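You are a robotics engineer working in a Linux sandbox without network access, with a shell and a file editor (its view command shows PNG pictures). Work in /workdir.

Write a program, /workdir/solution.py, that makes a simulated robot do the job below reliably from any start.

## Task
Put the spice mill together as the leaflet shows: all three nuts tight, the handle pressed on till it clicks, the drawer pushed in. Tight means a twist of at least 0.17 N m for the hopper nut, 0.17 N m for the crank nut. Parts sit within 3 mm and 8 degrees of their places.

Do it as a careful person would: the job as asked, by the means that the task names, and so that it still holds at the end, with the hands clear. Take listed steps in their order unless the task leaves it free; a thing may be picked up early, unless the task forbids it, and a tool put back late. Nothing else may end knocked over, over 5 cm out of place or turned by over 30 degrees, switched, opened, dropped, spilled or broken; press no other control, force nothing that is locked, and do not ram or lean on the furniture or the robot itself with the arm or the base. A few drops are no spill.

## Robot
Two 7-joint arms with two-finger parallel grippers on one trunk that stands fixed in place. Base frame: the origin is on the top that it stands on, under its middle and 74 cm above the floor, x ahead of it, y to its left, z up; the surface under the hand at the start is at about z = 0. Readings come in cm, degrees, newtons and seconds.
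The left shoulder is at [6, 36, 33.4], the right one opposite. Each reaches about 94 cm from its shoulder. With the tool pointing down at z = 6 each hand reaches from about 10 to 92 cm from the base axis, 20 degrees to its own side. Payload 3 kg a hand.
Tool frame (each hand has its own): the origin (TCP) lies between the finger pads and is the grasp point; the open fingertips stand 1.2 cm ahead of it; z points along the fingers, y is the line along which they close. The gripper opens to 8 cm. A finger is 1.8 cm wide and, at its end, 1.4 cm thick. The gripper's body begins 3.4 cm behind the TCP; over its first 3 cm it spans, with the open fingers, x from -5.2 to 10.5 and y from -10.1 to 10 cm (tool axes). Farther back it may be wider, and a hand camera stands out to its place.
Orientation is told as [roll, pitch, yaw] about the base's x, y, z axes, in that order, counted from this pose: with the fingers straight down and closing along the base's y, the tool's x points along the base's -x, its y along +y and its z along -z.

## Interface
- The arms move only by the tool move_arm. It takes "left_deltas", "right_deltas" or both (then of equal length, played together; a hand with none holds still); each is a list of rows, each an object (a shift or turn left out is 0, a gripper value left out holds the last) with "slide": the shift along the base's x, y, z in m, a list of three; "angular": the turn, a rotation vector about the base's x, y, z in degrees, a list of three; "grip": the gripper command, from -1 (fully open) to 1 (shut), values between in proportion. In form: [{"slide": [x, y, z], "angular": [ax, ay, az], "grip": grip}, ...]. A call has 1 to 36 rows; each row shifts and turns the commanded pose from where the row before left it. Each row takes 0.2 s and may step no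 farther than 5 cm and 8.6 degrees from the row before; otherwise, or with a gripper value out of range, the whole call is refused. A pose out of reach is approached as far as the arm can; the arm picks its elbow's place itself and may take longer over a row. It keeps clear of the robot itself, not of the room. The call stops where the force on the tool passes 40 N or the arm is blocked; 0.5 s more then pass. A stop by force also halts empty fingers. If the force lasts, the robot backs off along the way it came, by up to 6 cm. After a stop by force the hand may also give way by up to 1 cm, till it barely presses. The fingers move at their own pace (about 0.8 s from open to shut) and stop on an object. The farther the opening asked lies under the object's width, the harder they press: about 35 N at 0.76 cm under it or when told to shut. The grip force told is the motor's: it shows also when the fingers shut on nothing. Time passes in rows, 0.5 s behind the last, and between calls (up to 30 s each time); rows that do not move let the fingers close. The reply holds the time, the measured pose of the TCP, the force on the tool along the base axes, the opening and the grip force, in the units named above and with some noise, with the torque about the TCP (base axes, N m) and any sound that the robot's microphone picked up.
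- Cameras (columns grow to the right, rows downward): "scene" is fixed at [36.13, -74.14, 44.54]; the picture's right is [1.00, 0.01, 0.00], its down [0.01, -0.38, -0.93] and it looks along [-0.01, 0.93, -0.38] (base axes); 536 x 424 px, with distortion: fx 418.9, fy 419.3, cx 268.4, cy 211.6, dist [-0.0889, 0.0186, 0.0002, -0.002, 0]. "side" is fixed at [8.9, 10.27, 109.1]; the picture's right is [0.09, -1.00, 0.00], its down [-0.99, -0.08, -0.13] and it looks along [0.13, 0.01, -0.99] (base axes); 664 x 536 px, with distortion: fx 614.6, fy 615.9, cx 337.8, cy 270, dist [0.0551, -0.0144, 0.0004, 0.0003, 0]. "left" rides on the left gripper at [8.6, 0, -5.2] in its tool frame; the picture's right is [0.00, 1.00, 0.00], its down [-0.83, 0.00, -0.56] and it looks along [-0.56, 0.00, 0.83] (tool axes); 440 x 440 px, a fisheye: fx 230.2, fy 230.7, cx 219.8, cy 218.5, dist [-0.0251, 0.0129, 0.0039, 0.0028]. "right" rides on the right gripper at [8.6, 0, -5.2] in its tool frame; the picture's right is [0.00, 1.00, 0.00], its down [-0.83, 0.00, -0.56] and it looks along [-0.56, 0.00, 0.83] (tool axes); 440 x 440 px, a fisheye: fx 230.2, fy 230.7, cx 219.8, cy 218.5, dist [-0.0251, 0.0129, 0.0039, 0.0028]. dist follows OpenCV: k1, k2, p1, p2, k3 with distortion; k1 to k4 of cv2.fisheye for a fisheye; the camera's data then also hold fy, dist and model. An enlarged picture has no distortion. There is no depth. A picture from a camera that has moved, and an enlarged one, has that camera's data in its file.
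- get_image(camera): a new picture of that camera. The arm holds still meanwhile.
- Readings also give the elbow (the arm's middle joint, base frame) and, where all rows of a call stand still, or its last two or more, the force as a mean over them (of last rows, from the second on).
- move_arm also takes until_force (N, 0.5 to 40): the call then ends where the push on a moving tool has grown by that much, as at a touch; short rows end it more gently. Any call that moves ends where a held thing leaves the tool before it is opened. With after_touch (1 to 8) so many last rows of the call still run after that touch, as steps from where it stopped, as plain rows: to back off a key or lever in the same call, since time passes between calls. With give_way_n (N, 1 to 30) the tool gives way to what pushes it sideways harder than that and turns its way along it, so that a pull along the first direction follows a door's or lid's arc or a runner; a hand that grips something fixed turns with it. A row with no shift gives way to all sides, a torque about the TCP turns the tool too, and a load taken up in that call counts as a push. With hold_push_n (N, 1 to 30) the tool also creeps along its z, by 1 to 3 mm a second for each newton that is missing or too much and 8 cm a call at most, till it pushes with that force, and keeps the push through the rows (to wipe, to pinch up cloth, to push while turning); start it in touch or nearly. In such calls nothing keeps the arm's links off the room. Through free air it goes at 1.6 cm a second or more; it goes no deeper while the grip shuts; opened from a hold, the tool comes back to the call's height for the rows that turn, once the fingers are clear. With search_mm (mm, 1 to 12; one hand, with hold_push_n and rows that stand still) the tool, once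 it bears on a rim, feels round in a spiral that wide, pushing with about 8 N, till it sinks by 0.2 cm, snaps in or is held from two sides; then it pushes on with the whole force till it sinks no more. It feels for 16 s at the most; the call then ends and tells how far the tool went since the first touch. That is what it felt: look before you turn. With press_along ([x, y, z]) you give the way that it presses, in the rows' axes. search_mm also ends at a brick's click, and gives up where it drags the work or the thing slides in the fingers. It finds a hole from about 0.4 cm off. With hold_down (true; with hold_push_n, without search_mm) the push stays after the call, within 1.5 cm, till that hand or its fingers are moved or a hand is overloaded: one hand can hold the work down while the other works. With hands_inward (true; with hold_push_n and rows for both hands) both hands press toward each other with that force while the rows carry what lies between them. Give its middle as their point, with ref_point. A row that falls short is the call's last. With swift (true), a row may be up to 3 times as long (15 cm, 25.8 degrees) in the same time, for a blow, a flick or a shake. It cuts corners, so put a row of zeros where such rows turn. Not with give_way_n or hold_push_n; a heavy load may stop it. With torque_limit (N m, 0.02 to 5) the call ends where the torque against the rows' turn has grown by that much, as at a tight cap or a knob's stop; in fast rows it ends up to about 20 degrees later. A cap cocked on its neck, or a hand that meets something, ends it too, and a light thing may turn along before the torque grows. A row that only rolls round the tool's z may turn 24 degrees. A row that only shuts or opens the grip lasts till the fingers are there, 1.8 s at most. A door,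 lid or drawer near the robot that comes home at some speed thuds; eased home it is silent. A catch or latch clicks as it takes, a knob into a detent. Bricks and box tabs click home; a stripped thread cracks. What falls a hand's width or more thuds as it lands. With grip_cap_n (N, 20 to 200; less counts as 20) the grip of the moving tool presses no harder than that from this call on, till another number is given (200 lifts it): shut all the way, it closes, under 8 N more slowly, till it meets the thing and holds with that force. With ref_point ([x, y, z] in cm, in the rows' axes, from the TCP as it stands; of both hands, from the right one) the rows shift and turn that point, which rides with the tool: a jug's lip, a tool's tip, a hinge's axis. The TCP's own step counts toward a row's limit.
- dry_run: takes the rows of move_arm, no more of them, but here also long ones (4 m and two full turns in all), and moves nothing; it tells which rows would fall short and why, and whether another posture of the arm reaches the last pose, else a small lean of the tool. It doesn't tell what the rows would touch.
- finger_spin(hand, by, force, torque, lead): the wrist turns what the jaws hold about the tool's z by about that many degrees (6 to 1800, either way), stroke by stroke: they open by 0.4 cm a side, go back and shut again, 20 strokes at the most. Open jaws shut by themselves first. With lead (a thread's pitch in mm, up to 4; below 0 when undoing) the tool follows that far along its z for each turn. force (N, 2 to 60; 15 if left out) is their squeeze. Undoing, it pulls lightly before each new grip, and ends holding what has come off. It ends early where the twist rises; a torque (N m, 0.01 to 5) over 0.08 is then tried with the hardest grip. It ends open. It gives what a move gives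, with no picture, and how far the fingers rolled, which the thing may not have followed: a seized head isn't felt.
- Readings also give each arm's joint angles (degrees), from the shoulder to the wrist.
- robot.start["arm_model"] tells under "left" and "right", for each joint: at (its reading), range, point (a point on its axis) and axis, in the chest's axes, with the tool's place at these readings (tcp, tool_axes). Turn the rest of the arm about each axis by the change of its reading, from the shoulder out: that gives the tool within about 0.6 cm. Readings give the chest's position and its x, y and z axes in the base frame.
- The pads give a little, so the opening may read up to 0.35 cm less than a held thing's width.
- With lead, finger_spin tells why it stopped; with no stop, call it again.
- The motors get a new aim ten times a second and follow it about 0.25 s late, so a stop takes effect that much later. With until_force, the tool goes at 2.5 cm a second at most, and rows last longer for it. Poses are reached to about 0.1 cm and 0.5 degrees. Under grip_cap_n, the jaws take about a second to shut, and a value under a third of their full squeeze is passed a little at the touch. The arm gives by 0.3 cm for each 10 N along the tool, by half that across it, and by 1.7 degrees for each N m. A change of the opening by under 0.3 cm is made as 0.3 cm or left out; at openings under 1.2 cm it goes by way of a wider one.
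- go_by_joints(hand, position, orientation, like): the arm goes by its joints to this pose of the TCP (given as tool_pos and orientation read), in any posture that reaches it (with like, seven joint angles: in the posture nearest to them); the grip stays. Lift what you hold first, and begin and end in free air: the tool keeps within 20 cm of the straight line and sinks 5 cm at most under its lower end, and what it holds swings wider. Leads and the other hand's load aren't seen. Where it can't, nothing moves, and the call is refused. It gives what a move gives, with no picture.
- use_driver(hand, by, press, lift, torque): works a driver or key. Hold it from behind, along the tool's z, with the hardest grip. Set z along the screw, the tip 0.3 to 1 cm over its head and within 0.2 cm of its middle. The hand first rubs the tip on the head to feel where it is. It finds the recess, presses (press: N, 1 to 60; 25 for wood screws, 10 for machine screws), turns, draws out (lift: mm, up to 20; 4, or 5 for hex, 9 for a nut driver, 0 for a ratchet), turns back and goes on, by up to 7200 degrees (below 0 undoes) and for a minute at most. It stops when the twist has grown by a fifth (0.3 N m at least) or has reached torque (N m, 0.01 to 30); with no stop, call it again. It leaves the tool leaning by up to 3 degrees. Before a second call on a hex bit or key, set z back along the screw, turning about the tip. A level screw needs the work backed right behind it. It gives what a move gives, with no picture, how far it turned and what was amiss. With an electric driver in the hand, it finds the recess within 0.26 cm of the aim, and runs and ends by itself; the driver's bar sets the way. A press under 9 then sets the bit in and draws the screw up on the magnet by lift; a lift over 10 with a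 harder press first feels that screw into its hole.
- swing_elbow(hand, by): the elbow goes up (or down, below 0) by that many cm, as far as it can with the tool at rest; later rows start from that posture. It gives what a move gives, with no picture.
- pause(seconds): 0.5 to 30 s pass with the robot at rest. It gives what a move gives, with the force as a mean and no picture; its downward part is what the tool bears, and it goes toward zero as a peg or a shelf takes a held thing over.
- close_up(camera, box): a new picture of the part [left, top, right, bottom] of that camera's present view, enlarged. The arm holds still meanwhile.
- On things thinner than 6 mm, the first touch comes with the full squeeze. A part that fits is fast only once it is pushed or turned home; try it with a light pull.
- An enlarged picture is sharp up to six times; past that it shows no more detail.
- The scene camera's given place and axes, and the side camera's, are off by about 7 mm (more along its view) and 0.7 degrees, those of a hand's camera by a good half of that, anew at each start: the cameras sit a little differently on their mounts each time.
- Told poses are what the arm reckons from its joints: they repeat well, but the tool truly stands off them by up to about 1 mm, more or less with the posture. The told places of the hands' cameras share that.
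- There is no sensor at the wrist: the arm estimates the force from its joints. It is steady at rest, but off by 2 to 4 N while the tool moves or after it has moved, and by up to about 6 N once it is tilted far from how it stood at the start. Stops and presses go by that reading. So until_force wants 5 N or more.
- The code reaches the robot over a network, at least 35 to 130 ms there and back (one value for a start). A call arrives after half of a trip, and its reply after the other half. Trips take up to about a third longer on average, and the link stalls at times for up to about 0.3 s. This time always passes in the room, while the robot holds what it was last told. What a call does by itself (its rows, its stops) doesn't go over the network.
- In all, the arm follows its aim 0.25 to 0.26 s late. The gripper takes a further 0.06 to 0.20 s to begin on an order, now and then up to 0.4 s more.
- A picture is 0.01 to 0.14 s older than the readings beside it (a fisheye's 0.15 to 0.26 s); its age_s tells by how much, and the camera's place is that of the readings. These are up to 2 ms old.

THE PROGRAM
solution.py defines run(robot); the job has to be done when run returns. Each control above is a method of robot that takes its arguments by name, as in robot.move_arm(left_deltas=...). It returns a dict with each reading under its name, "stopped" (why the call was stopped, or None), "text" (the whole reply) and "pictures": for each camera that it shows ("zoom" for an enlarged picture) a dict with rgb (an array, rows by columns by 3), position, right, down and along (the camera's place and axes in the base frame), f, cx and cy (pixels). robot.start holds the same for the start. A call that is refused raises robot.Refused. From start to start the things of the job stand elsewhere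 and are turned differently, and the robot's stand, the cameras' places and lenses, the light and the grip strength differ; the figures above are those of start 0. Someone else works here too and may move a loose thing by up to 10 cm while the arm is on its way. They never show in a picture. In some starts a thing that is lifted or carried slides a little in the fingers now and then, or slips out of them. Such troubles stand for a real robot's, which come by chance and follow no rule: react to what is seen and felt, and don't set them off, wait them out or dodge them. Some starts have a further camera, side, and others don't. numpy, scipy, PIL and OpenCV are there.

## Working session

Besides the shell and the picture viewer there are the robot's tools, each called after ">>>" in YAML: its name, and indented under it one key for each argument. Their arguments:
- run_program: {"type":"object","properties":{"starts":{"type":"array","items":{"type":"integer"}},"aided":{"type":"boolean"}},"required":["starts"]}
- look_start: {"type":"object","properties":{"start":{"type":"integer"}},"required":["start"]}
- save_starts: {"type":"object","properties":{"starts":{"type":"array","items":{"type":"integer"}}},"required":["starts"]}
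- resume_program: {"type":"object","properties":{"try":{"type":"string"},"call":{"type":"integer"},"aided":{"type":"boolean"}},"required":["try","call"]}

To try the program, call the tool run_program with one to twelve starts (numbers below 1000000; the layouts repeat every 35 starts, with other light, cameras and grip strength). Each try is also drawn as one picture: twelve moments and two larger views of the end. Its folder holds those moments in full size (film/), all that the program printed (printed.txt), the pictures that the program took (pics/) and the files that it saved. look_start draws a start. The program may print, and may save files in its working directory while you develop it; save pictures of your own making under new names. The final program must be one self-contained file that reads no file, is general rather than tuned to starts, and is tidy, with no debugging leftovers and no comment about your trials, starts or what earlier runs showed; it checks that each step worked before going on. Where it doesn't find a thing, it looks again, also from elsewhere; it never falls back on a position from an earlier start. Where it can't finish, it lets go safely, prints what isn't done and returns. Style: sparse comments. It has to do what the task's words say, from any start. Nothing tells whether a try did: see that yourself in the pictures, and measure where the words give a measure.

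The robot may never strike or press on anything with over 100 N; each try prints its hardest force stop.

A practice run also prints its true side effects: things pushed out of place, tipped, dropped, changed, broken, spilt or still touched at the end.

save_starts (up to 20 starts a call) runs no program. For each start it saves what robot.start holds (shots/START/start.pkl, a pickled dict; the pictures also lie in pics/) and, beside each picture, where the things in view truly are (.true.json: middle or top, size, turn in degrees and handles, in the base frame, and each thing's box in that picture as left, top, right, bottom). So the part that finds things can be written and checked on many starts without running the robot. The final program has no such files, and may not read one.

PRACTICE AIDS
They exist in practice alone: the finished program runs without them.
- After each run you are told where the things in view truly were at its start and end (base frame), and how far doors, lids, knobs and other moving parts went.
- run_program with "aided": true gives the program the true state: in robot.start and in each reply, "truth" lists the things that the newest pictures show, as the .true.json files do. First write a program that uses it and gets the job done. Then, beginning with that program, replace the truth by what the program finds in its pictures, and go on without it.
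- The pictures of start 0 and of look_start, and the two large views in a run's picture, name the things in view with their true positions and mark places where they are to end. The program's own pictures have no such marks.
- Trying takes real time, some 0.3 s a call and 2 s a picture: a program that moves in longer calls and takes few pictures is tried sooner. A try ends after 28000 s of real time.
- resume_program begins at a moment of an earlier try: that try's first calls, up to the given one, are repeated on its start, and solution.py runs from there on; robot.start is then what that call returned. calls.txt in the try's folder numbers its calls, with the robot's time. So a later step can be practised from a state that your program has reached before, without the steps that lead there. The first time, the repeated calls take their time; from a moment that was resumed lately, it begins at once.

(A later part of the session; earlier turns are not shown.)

```bash
cd /workdir; tail -8 runs/070_start156/log.txt | cut -c1-190; echo; grep -n "crank nut" runs/070_start165/log.txt | cut -c1-190 | head -24; cat /tmp/all35.txt | cut -c1-200
```

```text
[1607s #1114] fit plan drawer right 0.48 1.74 [-0.   -2.32  1.69] ypr[-90.  30.   0.]
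[1614s #1119] sight drawer 0.59 [ 41.95 -43.94  -0.  ] ypr[51.3  0.   0. ] moved [ 0.11  0.08 -0.  ] ypr[0. 0. 0.]
[1621s #1124] gripped pos[43.73, -45.42, 1.71] o[-0.2, 30.1, -38.5] F[1.9, 1.3, 0.9] M[-0.01, 0.31, -0.15] w1.67 g22.7
[1623s #1127] inspect drawer 0.57 change [ 0.1  -0.04  0.01] ypr[ 0.1 -0.8 -0.3] 
[1626s #1128] showing 0.17
[1630s #1130] move_arm says ['stopped in row 6 (right hand): the held thing left the tool; the commanded pose is now the measured one']
[1630s #1130] WIDTH 1.67 0.0
[1631s #1132] sight case 0.69 [ 29.25 -18.49   0.04] ypr[89.4  0.   0. ] moved [-0.05  0.05  0.04] ypr[0.3 0.  0. ]

12:[61s #49] found crank nut 0.66 0.76 True [1.   0.68 1.  ]  [27. 10.]
21:[105s #72] room [[39.0, 10.0], [27.0, 10.0]] ['hopper nut', 'crank nut']
29:[154s #95] room [[39.0, 10.0], [27.0, 10.0]] ['crank nut']
30:[154s #95] shift crank nut right 0.81 [27.38 10.27  2.53] ypr[162.4  20.    0. ] [ 42. -26.   0.] ypr[-90.   0.   0.]
31:[180s #101] sight crank nut 0.64 [27.27 10.38 -0.  ] ypr[2.4 0.  0. ] moved [-0.22  0.16  0.  ] ypr[0. 0. 0.]
33:[188s #108] inspect crank nut 0.76 change [ 0.   -0.02  0.08] ypr[0. 0. 0.] 
36:[191s #110] FAILED the crank nut slipped out of the fingers
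239:[1276s #884] STEP crank nut tight
240:[1276s #884] fit plan crank nut left 0.94 2.4 [-0.   -0.    1.35] ypr[-40.   0.   0.]
241:[1282s #889] sight crank nut 0.01 [ 42.26 -17.37  10.26] ypr[-72.   -3.8  13.8] moved [-0.45 -0.17 -0.38] ypr[-0.3 -4.8 13.8]
242:[1282s #889] FAILED the crank nut is not where it was
244:[1430s #985] fit plan crank nut right 0.73 2.4 [-0.   -0.    1.35] ypr[100.   0.   0.]
245:[1435s #989] sight crank nut 0.13 [ 42.2  -17.28  10.01] ypr[-72.5   5.7 -13.5] moved [-0.55 -0.2  -0.64] ypr[ -0.8   4.7 -13.6]
246:[1435s #989] FAILED the crank nut is not where it was
248:[1585s #1086] fit plan crank nut right 0.84 2.4 [-0.   -0.    1.35] ypr[-140.    0.    0.]
249:[1592s #1090] sight crank nut 0.19 [ 42.88 -17.42  10.96] ypr[-72.  -13.3   4.7] moved [-0.22  0.41  0.32] ypr[ -0.3 -14.4   4.6]
250:[1592s #1090] FAILED the crank nut is not where it was
252:[1741s #1187] fit plan crank nut left 0.96 2.4 [-0.   -0.    1.35] ypr[0. 0. 0.]
253:[1751s #1193] sight crank nut 0.01 [ 43.23 -17.46  10.78] ypr[-71.7  -6.2  -2.1] moved [-0.06  0.73  0.14] ypr[ 0.1 -7.2 -2.2]
254:[1751s #1193] FAILED the crank nut is not where it was
256:[1898s #1288] fit plan crank nut right 0.86 2.4 [-0.   -0.    1.35] ypr[40.  0.  0.]
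257:[1903s #1292] sight crank nut 0.12 [ 42.28 -18.19  10.57] ypr[-72.8   2.9 -16.8] moved [ 0.32 -0.41 -0.06] ypr[ -1.    1.9 -16.8]
258:[1903s #1292] FAILED the crank nut is not where it was
260:[1972s #1339] found crank nut 0.4 0.33 False [0.01 0.75 1.  ]  [33.  7.]
0 FAIL first hopper nut tight: the hopper nut is upside down and misses its thread [shift:burr ring, shift:hopper]  20s 878deg
1 FAIL first hopper nut tight: the hopper nut is upside down and misses its thread ["room([[23,8],[33,4]],[hoppernut,drawer])", shift:hopper nut, "room([[23,8],[33,4]],[drawer])", shift:drawer, room([
2 FAIL first hopper nut tight: the hopper nut is upside down and misses its thread ["room([[39,19],[27,19],[27,17]],[hoppernut])", shift:hopper nut, room([[39,19],[27,19],[27,17]],[]), slow:case:37, s
3 FAIL first hopper nut tight: the hopper nut is upside down and misses its thread ["room([[19,3],[27,5]],[handle,hoppernut])", shift:handle, "room([[19,3],[27,5]],[hoppernut])", shift:hopper nut, roo
4 FAIL first hopper nut tight: the hopper nut is upside down and misses its thread [shift:hopper nut]  24s 746deg
5 FAIL first hopper nut tight: the hopper nut is upside down and misses its thread []  16s 568deg
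6 FAIL first hopper nut tight: the hopper nut is upside down and misses its thread [shift:hopper nut]  24s 774deg
7 FAIL first hopper nut tight: the hopper nut is upside down and misses its thread [shift:burr ring]  33s 900deg
8 FAIL first hopper nut tight: the hopper nut is upside down and misses its thread [shift:hopper nut]  51s 934deg
9 FAIL first hopper nut tight: the hopper nut is upside down and misses its thread [shift:hopper nut]  94s 1004deg
10 FAIL first hopper nut tight: the hopper nut is upside down and misses its thread []  10s 724deg
11 FAIL first hopper nut tight: the hopper nut is upside down and misses its thread [slow:case:162]  180s 703deg
12 FAIL first hopper nut tight: the hopper nut is upside down and misses its thread ["room([[40,-2],[32,-0]],[hoppernut])", shift:hopper nut, room([[40,-2],[32,-0]],[]), slow:case:104]  146s 865deg
13 FAIL first hopper nut tight: the hopper nut is upside down and misses its thread [shift:hopper nut]  51s 1127deg
14 FAIL first hopper nut tight: the hopper nut is upside down and misses its thread []  31s 638deg
15 FAIL first hopper nut tight: the hopper nut is upside down and misses its thread ["room([[42,4],[30,4]],[crank])", shift:crank, room([[42,4],[30,4]],[]), slow:case:38]  42s 1105deg
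16 FAIL first hopper nut tight: the hopper nut is upside down and misses its thread ["room([[21,-10],[27,-18]],[hoppernut])", shift:hopper nut, room([[21,-10],[27,-18]],[]), slow:case:112, shift:hoppe
17 FAIL first hopper nut tight: the hopper nut is upside down and misses its thread [room([[39,8],[33,6]],[])]  14s 778deg
18 FAIL first hopper nut tight: the hopper nut is upside down and misses its thread []  10s 794deg
19 FAIL first hopper nut tight: the hopper nut is upside down and misses its thread []  4s 624deg
20 FAIL first hopper nut tight: the hopper nut is upside down and misses its thread []  9s 896deg
21 FAIL first hopper nut tight: the hopper nut is upside down and misses its thread []  6s 825deg
22 FAIL first hopper nut tight: the hopper nut is upside down and misses its thread []  12s 572deg
23 FAIL first hopper nut tight: the hopper nut is upside down and misses its thread [shift:hopper, shift:hopper nut]  52s 887deg
24 FAIL first hopper nut tight: the hopper nut is upside down and misses its thread ["room([[38,7],[28,7]],[burrring,drawer,hopper])", shift:burr ring, "room([[38,7],[28,7]],[drawer,hopper])", shift:d
25 FAIL first hopper nut tight: the hopper nut is upside down and misses its thread ["room([[39,10],[27,10]],[cranknut,hoppernut])", shift:crank nut, "room([[39,10],[27,10]],[hoppernut])", shift:hoppe
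26 FAIL first hopper nut tight: the hopper nut is upside down and misses its thread [shift:burr ring, shift:hopper]  33s 775deg
27 FAIL first hopper nut tight: the hopper nut is upside down and misses its thread [shift:burr ring]  19s 676deg
28 FAIL first hopper nut tight: the hopper nut is upside down and misses its thread ["room([[38,-0],[36,-0]],[hoppernut])", shift:hopper nut, room([[38,-0],[36,-0]],[]), slow:case:31, shift:burr ring,
29 FAIL first hopper nut tight: the hopper nut is upside down and misses its thread ["room([[17,18],[33,4]],[hoppernut,drawer])", shift:hopper nut, "room([[17,18],[33,4]],[drawer])", shift:drawer, roo
30 FAIL first hopper nut tight: the hopper nut is upside down and misses its thread ["room([[19,15],[27,9]],[hoppernut,drawer])", shift:hopper nut, "room([[19,15],[27,9]],[drawer])", shift:drawer, roo
31 FAIL first hopper nut tight: the hopper nut is upside down and misses its thread []  7s 650deg
32 FAIL first hopper nut tight: the hopper nut is upside down and misses its thread []  5s 764deg
33 FAIL first hopper nut tight: the hopper nut is upside down and misses its thread []  6s 645deg
34 FAIL first hopper nut tight: the hopper nut is upside down and misses its thread ["room([[40,1],[38,-9]],[hoppernut])", shift:hopper nut, room([[40,1],[38,-9]],[]), slow:case:55]  58s 940deg
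```

```bash
cd /workdir; sed -n 33,44p runs/070_start165/log.txt | cut -c1-190; sed -n '108,150p' runs/070_start165/calls.txt | awk '{printf "%s %s %s; ", $1,$2,$4}'; ls runs/070_start165/*wide.png | sed -n '1,16p' | xargs -n1 basename | tr '\n' ' '; ls runs/070_start165/film | tr '\n' ' '
```

```text
[188s #108] inspect crank nut 0.76 change [ 0.   -0.02  0.08] ypr[0. 0. 0.] 
[191s #110] go_by_joints says ['heard: thud', 'stopped (right hand): the held thing left the tool; the commanded pose is now the measured one']
[191s #110] WIDTH 2.33 0.0
[191s #110] FAILED the crank nut slipped out of the fingers
[198s #117] found case 0.81 0.84 True [0.99 0.89 1.  ]  [39. 10.]
[349s #205] room [[39.0, 10.0], [27.0, 10.0]] []
[360s #209] sight case 0.73 [39.36 10.37  0.  ] ypr[102.3   0.    0. ] moved [ 0.02 -0.08  0.  ] ypr[-0.1  0.   0. ]
[375s #218] carry pos[39.25, 10.27, 8.36] o[-0.2, 0.1, 72.5] F[0.6, -0.5, -21.5] M[0.01, -0.01, -0.03] w1.45 g0.1
[382s #219] carry pos[27.34, 10.34, 8.56] o[0.1, -0.3, 72.4] F[1.8, -0.5, -21.4] M[-0.01, 0.05, -0.19] w1.45 g0.0
[383s #220] carried pos[27.37, 10.44, 8.34] o[-0.1, -0.1, 72.4] F[0.5, 1.4, -6.6] M[-0.29, -0.22, 0.08] w1.45 g0.1
[387s #224] sight case 0.74 [27.35 10.41 -0.  ] ypr[102.1   0.    0. ] moved [-0.02  0.02 -0.  ] ypr[-0.2  0.   0. ]
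[389s #225] CHECKPOINT 1
108 188.6 close_up; 109 189.8 go_by_joints; 110 191.3 go_by_joints; 111 192.1 move_arm; 112 192.9 move_arm; 113 195.1 go_by_joints; 114 197.1 go_by_joints; 115 198.2 pause; 116 198.3 get_image; 117 199.7 close_up; 118 203.2 go_by_joints; 119 204.8 go_by_joints; 120 205.9 pause; 121 206.0 get_image; 122 210.6 go_by_joints; 123 211.7 pause; 124 211.7 get_image; 125 214.4 go_by_joints; 126 215.5 pause; 127 215.6 get_image; 128 220.7 go_by_joints; 129 221.8 pause; 130 221.9 get_image; 131 225.9 go_by_joints; 132 227.0 pause; 133 227.1 get_image; 134 232.2 go_by_joints; 135 233.2 pause; 136 233.3 get_image; 137 237.8 go_by_joints; 138 239.7 go_by_joints; 139 240.8 pause; 140 240.8 get_image; 141 244.9 go_by_joints; 142 246.0 pause; 143 246.1 get_image; 144 250.6 go_by_joints; 145 251.7 pause; 146 251.8 get_image; 147 256.2 go_by_joints; 148 259.0 go_by_joints; 149 260.1 pause; 150 260.1 get_image; d001_wide.png d003_wide.png d007_wide.png d016_wide.png d017_wide.png d018_wide.png d019_wide.png d020_wide.png d029_wide.png d031_wide.png d032_wide.png d033_wide.png d034_wide.png d035_wide.png d036_wide.png d037_wide.png 00_0s.png 01_53s.png 02_149s.png 03_259s.png 04_502s.png 05_765s.png 06_1046s.png 07_1290s.png 08_1766s.png 09_2172s.png 10_2812s.png 11_3010s.png 
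```

View /workdir/runs/070_start165/film.png

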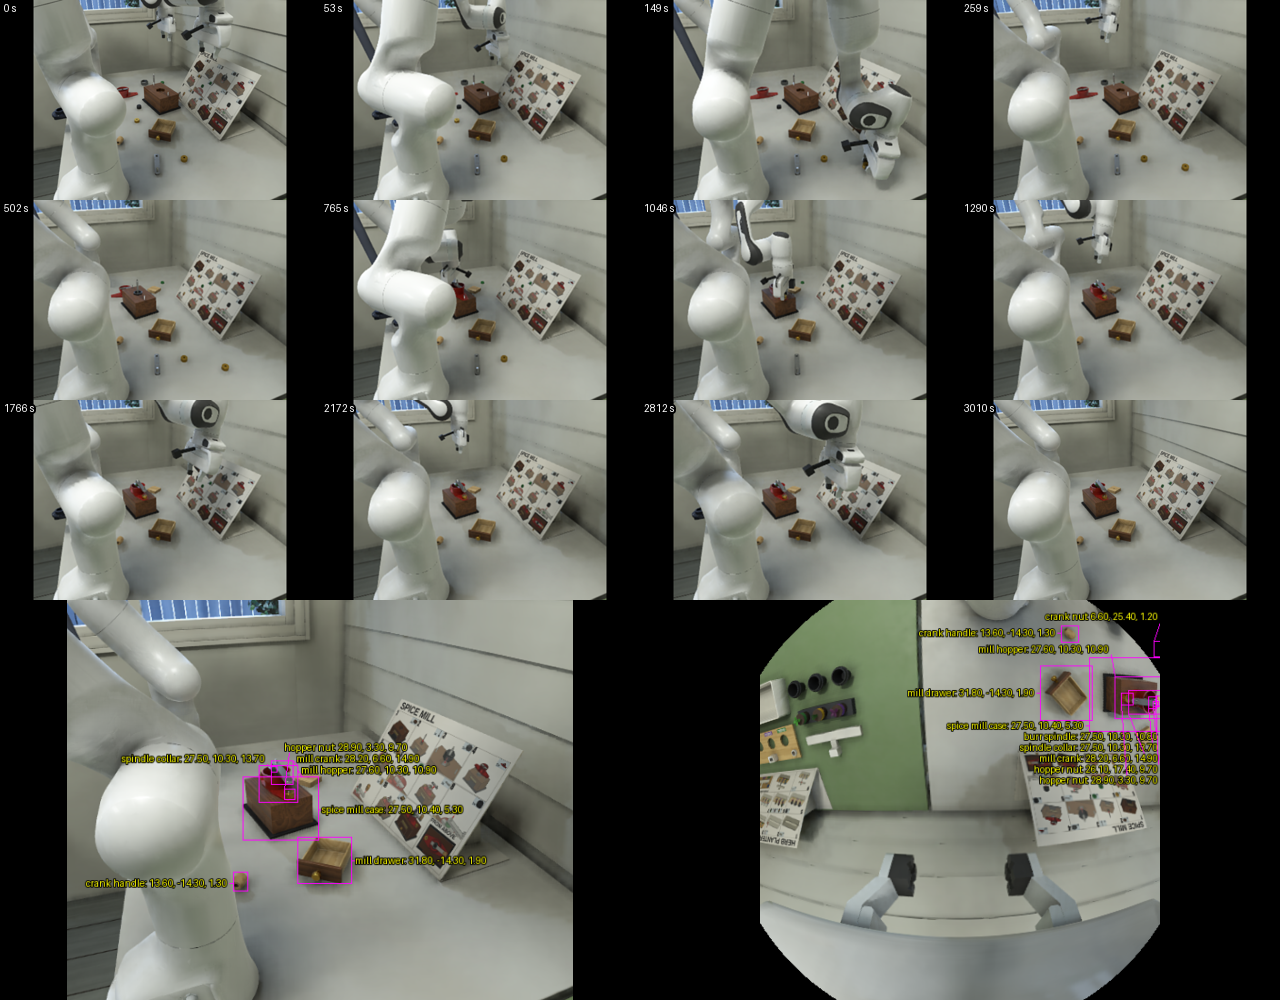

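```bash
cd /workdir; wc -l src/*.py; ls runs | tail -30
```

```text
    99 src/a_geom.py
   249 src/b_arm.py
   300 src/c_eye.py
   208 src/d_parts.py
   207 src/e_robot.py
   179 src/f_look.py
   416 src/g_move.py
   339 src/h_steps.py
   200 src/i_drawer.py
   229 src/j_find.py
    78 src/k_run.py
  2504 total
061_start89
061_start90
061_start91
062_start105
062_start106
062_start108
062_start116
062_start120
062_start127
062_start131
062_start134
062_start136
062_start137
063_start108
064_start108
065_start108
066_start108
067_start108
068_start106
069_start134
070_start142
070_start152
070_start156
070_start157
070_start164
070_start165
070_start168
070_start170
070_start174
070_start197
```

```bash
cd /workdir; cat src/e_robot.py src/f_look.py
```

```text
# ---------------------------------------------------------------- the robot

CAMERA = frame((8.6, 0, -5.2), unit(np.array([[0, 1, 0], [-0.827, 0, -0.562], [-0.562, 0, 0.827]])).T)


def opening(width):
    return float(np.clip(1 - width / 4, -1, 1))


class Hand:
    def __init__(self, cell, name):
        start = cell.robot.start
        self.cell, self.name = cell, name
        self.arm = Kinematics(start['arm_model'][name], np.array(start['chest position']))
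        self.mount = np.eye(4)
        self.held, self.grasp, self.span = None, None, 0.0
        self.way_out = []

    def read(self, what):
        return np.array(self.cell.state[f'{self.name}_{what}'], float)

    @property
    def other(self):
        return next(hand for hand in self.cell.hands if hand is not self)

    @property
    def q(self):
        return self.read('joint angles')

    @property
    def width(self):
        return float(self.read('width'))

    @property
    def pose(self):
        roll, pitch, yaw = self.read('orientation')
        return at(*self.read('tool_pos'), yaw, pitch, roll) @ DOWN

    def riders(self, width=None):
        spheres = finger_spheres(self.width if width is None else width)
        if self.held:
            load = self.held.kind.spheres
            spheres = np.r_[spheres, np.c_[apply(self.grasp, load[:, :3]), load[:, 3]]]
        return spheres

    def room(self, width=None, without=(), alone=False):
        """This arm's room; alone: as it will be once the other arm is parked."""
        other = self.other
        centres, radii = other.arm.spheres(other.home if alone else other.q, other.riders())
        return Room(self.arm, self.riders(width), self.cell.blocks(without), (centres[0], radii), self.cell)

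    def rows(self, T, step=3.0, swing=7.0):
        now = self.pose
        shift, swivel = T[:3, 3] - now[:3, 3], turn_between(now, T)
        count = int(max(norm(shift) / step, norm(swivel) / swing)) + 1
        return [{'slide': list(shift / count / 100), 'angular': list(swivel / count)}] * count

    def move(self, control, **arguments):
        reply = self.cell.call(control, **arguments)
        if self.held and abs(self.width - self.span) > 0.12: log('WIDTH', self.span, self.width)  #D
        if self.held and ('left the tool' in str(reply['stopped']) or self.width < min(0.15, self.span - 0.15)):
            part, self.held = self.held, None
            part.pose = self.pose @ self.grasp
            raise Failed(f'the {part.kind.name} slipped out of the fingers')
        return reply

    def play(self, rows, **options):
        for i in range(0, len(rows), 36):
            reply = self.move('move_arm', **{f'{self.name}_deltas': rows[i:i + 36]}, **options)
            if reply['stopped']:
                break
        return reply

    def line(self, T, step=3.0, swing=7.0):
        stopped = self.play(self.rows(T, step, swing))['stopped']
        if stopped or norm((self.pose - T)[:3, 3]) > 1:
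            raise Failed(f"the {self.name} hand did not get there: {stopped or 'out of reach'}")

    def touch(self, T, step, force):
        """Goes toward T and tells whether it met something on the way."""
        # Friction in the joints reads as a light push while the arm sets off.
        rows, run_up = self.rows(T, step), round(0.3 / step) * (force < 10)
        stretches = (rows[:run_up], 12), (rows[run_up:], force)
        return any(self.play(stretch, until_force=limit)['stopped'] for stretch, limit in stretches if stretch)

    def settle(self, T):
        """Goes to T and takes up what friction in the joints leaves over."""
        self.line(T, 2.0)
        for _ in range(4):
            now = self.pose
            if alike(now, T, 0.05, 0.4):
                break
            self.line(blend(now, T, 0.6))

    def grip(self, width, **options):
        return self.play([{'grip': opening(width)}], **options)

    def hop(self, q, T=None):
        T = self.arm.tool(q) if T is None else T
        angles = Rotation.from_matrix((T @ DOWN)[:3, :3]).as_euler('xyz', degrees=True)
        try:
            stopped = self.move('go_by_joints', hand=self.name, position=T[:3, 3].tolist(),
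                                orientation=angles.tolist(), like=q.tolist())['stopped']
        except self.cell.robot.Refused as why:
            log('REFUSED', self.name, why, self.q, q.round(1), self.other.q)  #D
            for share in np.linspace(self.q, q, 5)[1:]:
                self.line(self.arm.tool(share))
        else:
            if stopped:
                raise Failed(f'the {self.name} arm was stopped: {stopped}')

    def travel(self, goal, T=None, without=()):
        """Goes to these joint angles round whatever is in the way."""
        last, self.way_out = self.q, []
        for point in self.room(without=without).path(last, goal):
            count = int(np.abs(point - last)[:6].max() / 60) + 1
            for q in np.linspace(last, point, count + 1)[1:]:
                self.hop(q, T if np.allclose(q, goal) else None)
            last = point
        self.way_out = [self.pose]
        watch(self.cell)  #D

    def back_out(self):
        """Returns to where the last travel ended."""
        while self.way_out:
            self.line(self.way_out.pop(), 1.5)

    @property
    def screens(self):
        screens = [(gripper_mesh(self.width), self.pose)]
        return screens + [(self.held.kind.mesh, self.pose @ self.grasp)] if self.held else screens

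    def picture(self):
        self.cell.come_to_rest()
        return View(self.cell.call('get_image', camera=self.name)['pictures'][self.name], self.mount)

    def zoom(self, points, margin=1.0):
        """An enlarged picture that holds these points."""
        self.cell.come_to_rest()
        wide = self.cell.lenses[self.name]
        local = apply(inv(self.pose @ CAMERA @ self.mount), points)
        uv = wide.pixels(local)
        half = np.ptp(uv, axis=0).max() / 2 + margin * wide.focal[0] / norm(local).min()
        half = int(np.clip(half, wide.size[0] / 12, wide.size[0] * 0.33))
        middle = np.clip((uv.min(0) + uv.max(0)) / 2, half, wide.size - half).astype(int)
        box = [*(middle - half).tolist(), *(middle + half).tolist()]
        return View(self.cell.call('close_up', camera=self.name, box=box)['pictures']['zoom'], self.mount)


class Cell:
    """The robot and what it knows of the table."""

    def __init__(self, robot):
        self.robot, self.state = robot, robot.start
        self.hands = [Hand(self, name) for name in HANDS]
        shoulders = [hand.arm.shoulder for hand in self.hands]
        self.stand, self.margins = stand_blocks(shoulders), margin_blocks(shoulders)
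        self.lenses = {name: View(picture) for name, picture in robot.start['pictures'].items()}
        self.parts, self.sides, self.unseen = {}, {-1: 66, 1: 66}, []
        self.suspect, self.squeeze, self.moving, self.clicks = None, 0.0, False, 0
        for hand in self.hands:
            T = at(38, 46 * np.sign(hand.arm.shoulder[1]), 54) @ DOWN
            postures = hand.arm.postures(T)
            hand.home = postures[(hand.arm.awkwardness(postures) + norm(postures - hand.q) / 300).argmin()]

    @property
    def case(self):
        return self.parts['case']

    @property
    def known(self):
        held = [hand.held for hand in self.hands]
        return [part for part in self.parts.values() if part.pose is not None and part not in held]

    @property
    def loose(self):
        return [part for part in self.parts.values() if part.kind.holds and part.seat is None]

    def place(self, part, pose):
        """Notes a part's pose; the case takes the fitted parts along."""
        part.pose = pose
        for other in self.parts.values() if part.kind is CASE else ():
            if other.seat is not None:
                other.pose = pose @ other.seat

    def call(self, control, **arguments):
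        reply = getattr(self.robot, control)(**arguments)
        if 'left_tool_pos' in reply:
            self.state = reply
        self.moving = control in ('move_arm', 'go_by_joints')
        self.clicks += any('heard' in line and ('snap' in line or 'click' in line) for line in reply['text'].splitlines())
        dbg_call(self, control, arguments, reply)  #D
        return reply

    def come_to_rest(self):
        """Pictures are older than the readings beside them, so the arm has to have stood still for a moment."""
        if self.moving:
            self.call('pause', seconds=0.5)

    def blocks(self, without=()):
        """The things on the table, the wall behind it, and the sides, of which no more is free than the parts need."""
        for side in (-1, 1):
            self.sides[side] = max([self.sides[side]] + [side * part.middle[1] + 14 for part in self.known])
        walls = [slab(50, 150, 0, 150, x=123.5)]
        walls += [slab(150, 50, 0, 150, y=side * (y + 50)) for side, y in self.sides.items()]
        return walls + self.unseen + [blk for part in self.known if part not in without for blk in part.blocks]


# ---------------------------------------------------------------- looking

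def back(T, by):
    return T @ at(z=-by)


def park(hand):
    if np.abs(hand.q - hand.home).max() > 15:
        hand.travel(hand.home)


def go_to_any(cell, poses):
    """Brings the handier hand to the handiest of these poses, the first ones preferred, and returns it."""
    plans = []
    for hand in cell.hands:
        room = hand.room(alone=True)
        for rank, T in enumerate(poses):
            plan = room.follow([T])
            if plan:
                cost = plan[0] + norm(plan[1][0] - hand.q) / 100 + rank / len(poses) + 3 * bool(hand.held)
                plans.append((cost, hand, T, plan[1][0]))
    if not plans:
        raise Failed('no hand gets there to look')
    _, hand, T, q = min(plans, key=best)
    park(hand.other)
    hand.travel(q, T)
    return hand


def look_at(cell, point, distance, slant, yaws):
    """Aims a hand's camera at the point, looking down at this slant in one of these directions."""
    aim = at(*-apply(CAMERA, distance * Z))
    return go_to_any(cell, [at(*point, yaw, 34 - slant) @ DOWN @ aim for yaw in yaws])


def screens_for(hand, part):
    others = [p for p in hand.cell.parts.values() if p not in (part, hand.held) and p.pose is not None
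              and p.kind is not LEAFLET and norm(p.middle - part.middle) < p.kind.radius + part.kind.radius + 3]
    return hand.screens + [(p.kind.mesh, p.pose) for p in others]


def countersunk(view, washer):
    """Whether the upper face of a nut or the collar ends well outside its bore."""
    margins = np.arange(0.25, -0.12, -0.01)
    top = washer.middle + washer.kind.middle[2] * Z
    points = top + lifted(circle(1), 0)[:, None] * (BORES[washer.kind] + margins[:, None])
    light = sample(np.log(blurred(view.rgb, 1.0) + 25), view.project(points))
    steps = norm(light[:, 3:] - light[:, :-3])
    edged = steps > 0.03 + 3 * np.median(steps[:, :8])
    ends = np.where(edged.any(1), margins[edged.argmax(1) + 2], 0)
    log('mouth', np.median(ends.reshape(2, -1).mean(0)))  #D
    return np.median(ends.reshape(2, -1).mean(0)) > 0.085


def sight(hand, part, reach=0.8):
    """Measures a part near where it is thought to be: level on the table, or any way if it is loose on the mill."""
    kind, screens, start = part.kind, screens_for(hand, part), part.pose
    view, eye = hand.zoom(part.points, reach + 0.3), (hand.pose @ CAMERA)[:3, 3]
    perched, lying = part.seat is None and start[2, 3] > 5, abs(start[2, 2]) < 0.5
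    swing = min(np.degrees(reach / kind.radius), 15) if kind.period or lying else 0
    # The handle's side is curved, so that it rocks when it lies.
    rocks = perched or (lying and kind is HANDLE)
    tilts = grid(14 * perched, 7)
    if rocks and not perched:
        tilts = np.outer(np.array([83, 88, 94]) - angle_between(start[:3, 2], Z), start[:3, 1])
    middle, T = part.middle, shifted(start, -start[2, 3] * Z * (kind is CASE))
    poses = [frame(middle, turn(tilt + a * Z)) @ shifted(T, -middle)
             for a in np.unique(np.linspace(-swing, swing, 5)) for tilt in tilts]
    shifts = grid(reach, reach / 6, np.eye(3)[:2 + perched])
    found = search(view, part.mesh, poses, shifts, reach / 6, screens, 1 + 2 * rocks) or [(0, T)]
    spread, axes = (0.3, 0.3, 0.05 if kind is CASE else 0.15, 4 * rocks, 4 * perched, swing), about(2, heading(start[:3, 1]))
    score, pose = max((refine([view], part.mesh, T, spread, 0.2, screens, axes, kind.middle) for _, T in found), key=best)
    dbg('sight ' + kind.name, view, [(part.mesh, pose)], screens, kind=kind.name, tool=hand.pose, w=hand.width)  #D
    if kind is not CASE and start[2, 3] < 5:
        pose = shifted(pose, (middle - eye) / (middle - eye)[2] * apply(start - pose, kind.middle)[2])
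    log('sight', kind.name, round(score, 2), fmt(pose), 'moved', fmt(inv(part.pose) @ pose))  #D
    if score < kind.sure:
        raise Failed(f'the {kind.name} is not where it was')
    hand.cell.place(part, pose)
    if kind in BORES and part.tumbled and abs(pose[2, 2]) > 0.9 and countersunk(view, part) != (pose[2, 2] < 0):
        part.pose = pose @ TWINS[kind][1]
        raise Failed(f'the {kind.name} lies the other way up')


def showing(hand, part, T):
    """How much of the part's outline the hand's camera would see with the tool at T."""
    view = copy.copy(hand.cell.lenses[hand.name])
    view.told = T @ CAMERA
    screens = [(mesh, T @ inv(hand.pose) @ S) for mesh, S in hand.screens]
    return len(traced(view, part.mesh, part.pose, screens)[0]) / 500


def peek(hand, part):
    """Measures the part from a little aside, if there is a place where the hand's load does not hide it."""
    here, room = hand.pose, hand.room()
    ways = [[here, shifted(here, z * Z), shifted(here, part.pose[:3, :3] @ (x, y, z))]
            for x, y, z in itertools.product((-12, -8, 0, 8, 12), (0, 5), (8, 16))]
    views = sorted(((showing(hand, part, way[-1]), way) for way in ways), key=best, reverse=True)
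    way = next((way for share, way in views if share > 0.1 and room.follow(way, hand.q)), None)
    if way:
        with contextlib.suppress(Failed):
            for T in way[1:]:
                hand.line(T, 2.0)
        sight(hand, part)
        for T in way[-2::-1]:
            hand.line(T, 2.0)


def offset_along(hand, part, way, reach):
    """How far a fitted part stands off its seat along this way; infinite if it is not seen there."""
    mesh, screens = part.kind.mesh, screens_for(hand, part)
    view = hand.zoom(np.r_[part.points, part.points + reach * way], 0.6)
    found = search(view, mesh, [part.pose], np.arange(-0.2, reach, 0.1)[:, None] * way, 0.12, screens, 2)
    spread = (*(0.06 + 0.2 * np.abs(way)), 1, 1, 2)
    score, pose = max([(0.0, part.pose)] + [refine([view], mesh, T, spread, 0.15, screens) for _, T in found], key=best)
    log('offset', part.kind.name, round(score, 2), fmt(inv(part.pose) @ pose))  #D
    dbg('seat ' + part.kind.name, view, [(mesh, pose)], screens, kind=part.kind.name, tool=hand.pose, w=hand.width)  #D
    return (pose - part.pose)[:3, 3] @ way if score >= part.kind.sure else np.inf


def inspect(hand):
    """Measures how the held part sits in the fingers, and tells whether it is seen well."""
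    part, tool = hand.held, hand.pose
    T, screens, mesh = tool @ hand.grasp, hand.screens[:1], part.kind.mesh
    points = apply(T, mesh.points)
    view = hand.zoom(points, 0.6)

    def fitted(pose, swing):
        spread, pivot = (0.2, 0.1, 0.2, swing / 3, swing, swing / 2), apply(inv(pose), tool[:3, 3])
        score, pose = refine([view], mesh, pose, spread, 0.25, screens, tool[:3, :3], pivot)
        slid = norm(apply(pose @ inv(T), tool[:3, 3]) - tool[:3, 3])
        risen = max(0, apply(pose - T, part.kind.middle)[2] - 0.4)
        return score - 0.015 * slid - 0.1 * risen - norm(turn_between(T, pose)) / 500 - swing / 100, pose

    score, part.pose = max(fitted(T, 0), fitted(T, 3), key=best)
    if score < 0.6:
        down = unit(tool[2, 1] * tool[:3, 1] - Z)
        shifts = np.concatenate([grid(1.1, 0.15, (tool[:3, 0], tool[:3, 2])) + k * down for k in range(4)])
        view = view if score > part.kind.sure + 0.1 else hand.zoom(np.r_[points, points + 3 * down], 1)
        sectors = range(-8, 9, 4), range(12, 40, 5), range(-37, -11, 5), range(42, 90, 6), range(-84, -40, 6)
        found = [search(view, mesh, [tool @ at(pitch=pitch) @ hand.grasp for pitch in pitches], shifts, 0.15, screens, 2)
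                 for pitches in sectors]
        others = [fitted(pose, 4) for _, pose in itertools.chain(*found)]
        score, part.pose = max([(score, part.pose)] + [(s - 0.02, pose) for s, pose in others], key=best)
    log('inspect', part.kind.name, round(score, 2), 'change', fmt(inv(tool) @ part.pose @ inv(hand.grasp)), dbg_held(part))  #D
    dbg('held ' + part.kind.name, view, [(mesh, part.pose)], screens, kind=part.kind.name, tool=tool, w=hand.width, before=T)  #D
    # The drawer fits closely, and how it was taken is known better than a picture shows it.
    if score >= part.kind.sure and not (part.kind is DRAWER and alike(T, part.pose, 0.45, 3.5)):
        hand.grasp = inv(tool) @ part.pose
    return score >= part.kind.sure


def calibrate(hand):
    """Finds the camera's true place on the hand from views of the case."""
    cell, case = hand.cell, hand.cell.parts['case']
    park(hand.other)
    room, views, stations = hand.room(), [], []
    spins = np.array([-160, -45, 70])
    for shift in grid(12, 4):
        plan = room.follow([at(*(case.pose[:3, 3] + shift)[:2], 24) @ DOWN])
        if plan and room.clearance(np.c_[np.tile(plan[1][0, :6], (3, 1)), spins]).min() > 1:
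            stations.append((plan[0] + norm(shift) / 6, shift, plan[1][0]))
    pairs = [(a[0] + b[0] / 2 + norm(a[2] - b[2]) / 100, a[2], b[2])
             for a in stations for b in stations if norm(a[1] - b[1]) > 7]
    if not pairs:
        raise Failed(f'the {hand.name} hand does not get over the case')
    _, first, second = min(pairs, key=best)
    for q in [np.r_[first[:6], last] for last in sorted(spins, key=lambda a: -abs(a - second[6]))] + [second]:
        hand.travel(q)
        views.append(hand.zoom(case.points, 2))
    x = None
    for reach in (1.2, 0.3):
        x, _ = fit(views, CASE.mesh, lambda x, _: case.pose @ at(x[6], x[7], 0, x[8]), [0.5] * 8 + [2], reach,
                   mount_of=lambda x: nudge(x[:6]), start=x)
    hand.mount = nudge(x[:6])
    cell.place(case, case.pose @ at(x[6], x[7], 0, x[8]))
    log('calibrated', hand.name, x.round(3), round(_, 2))  #D
```

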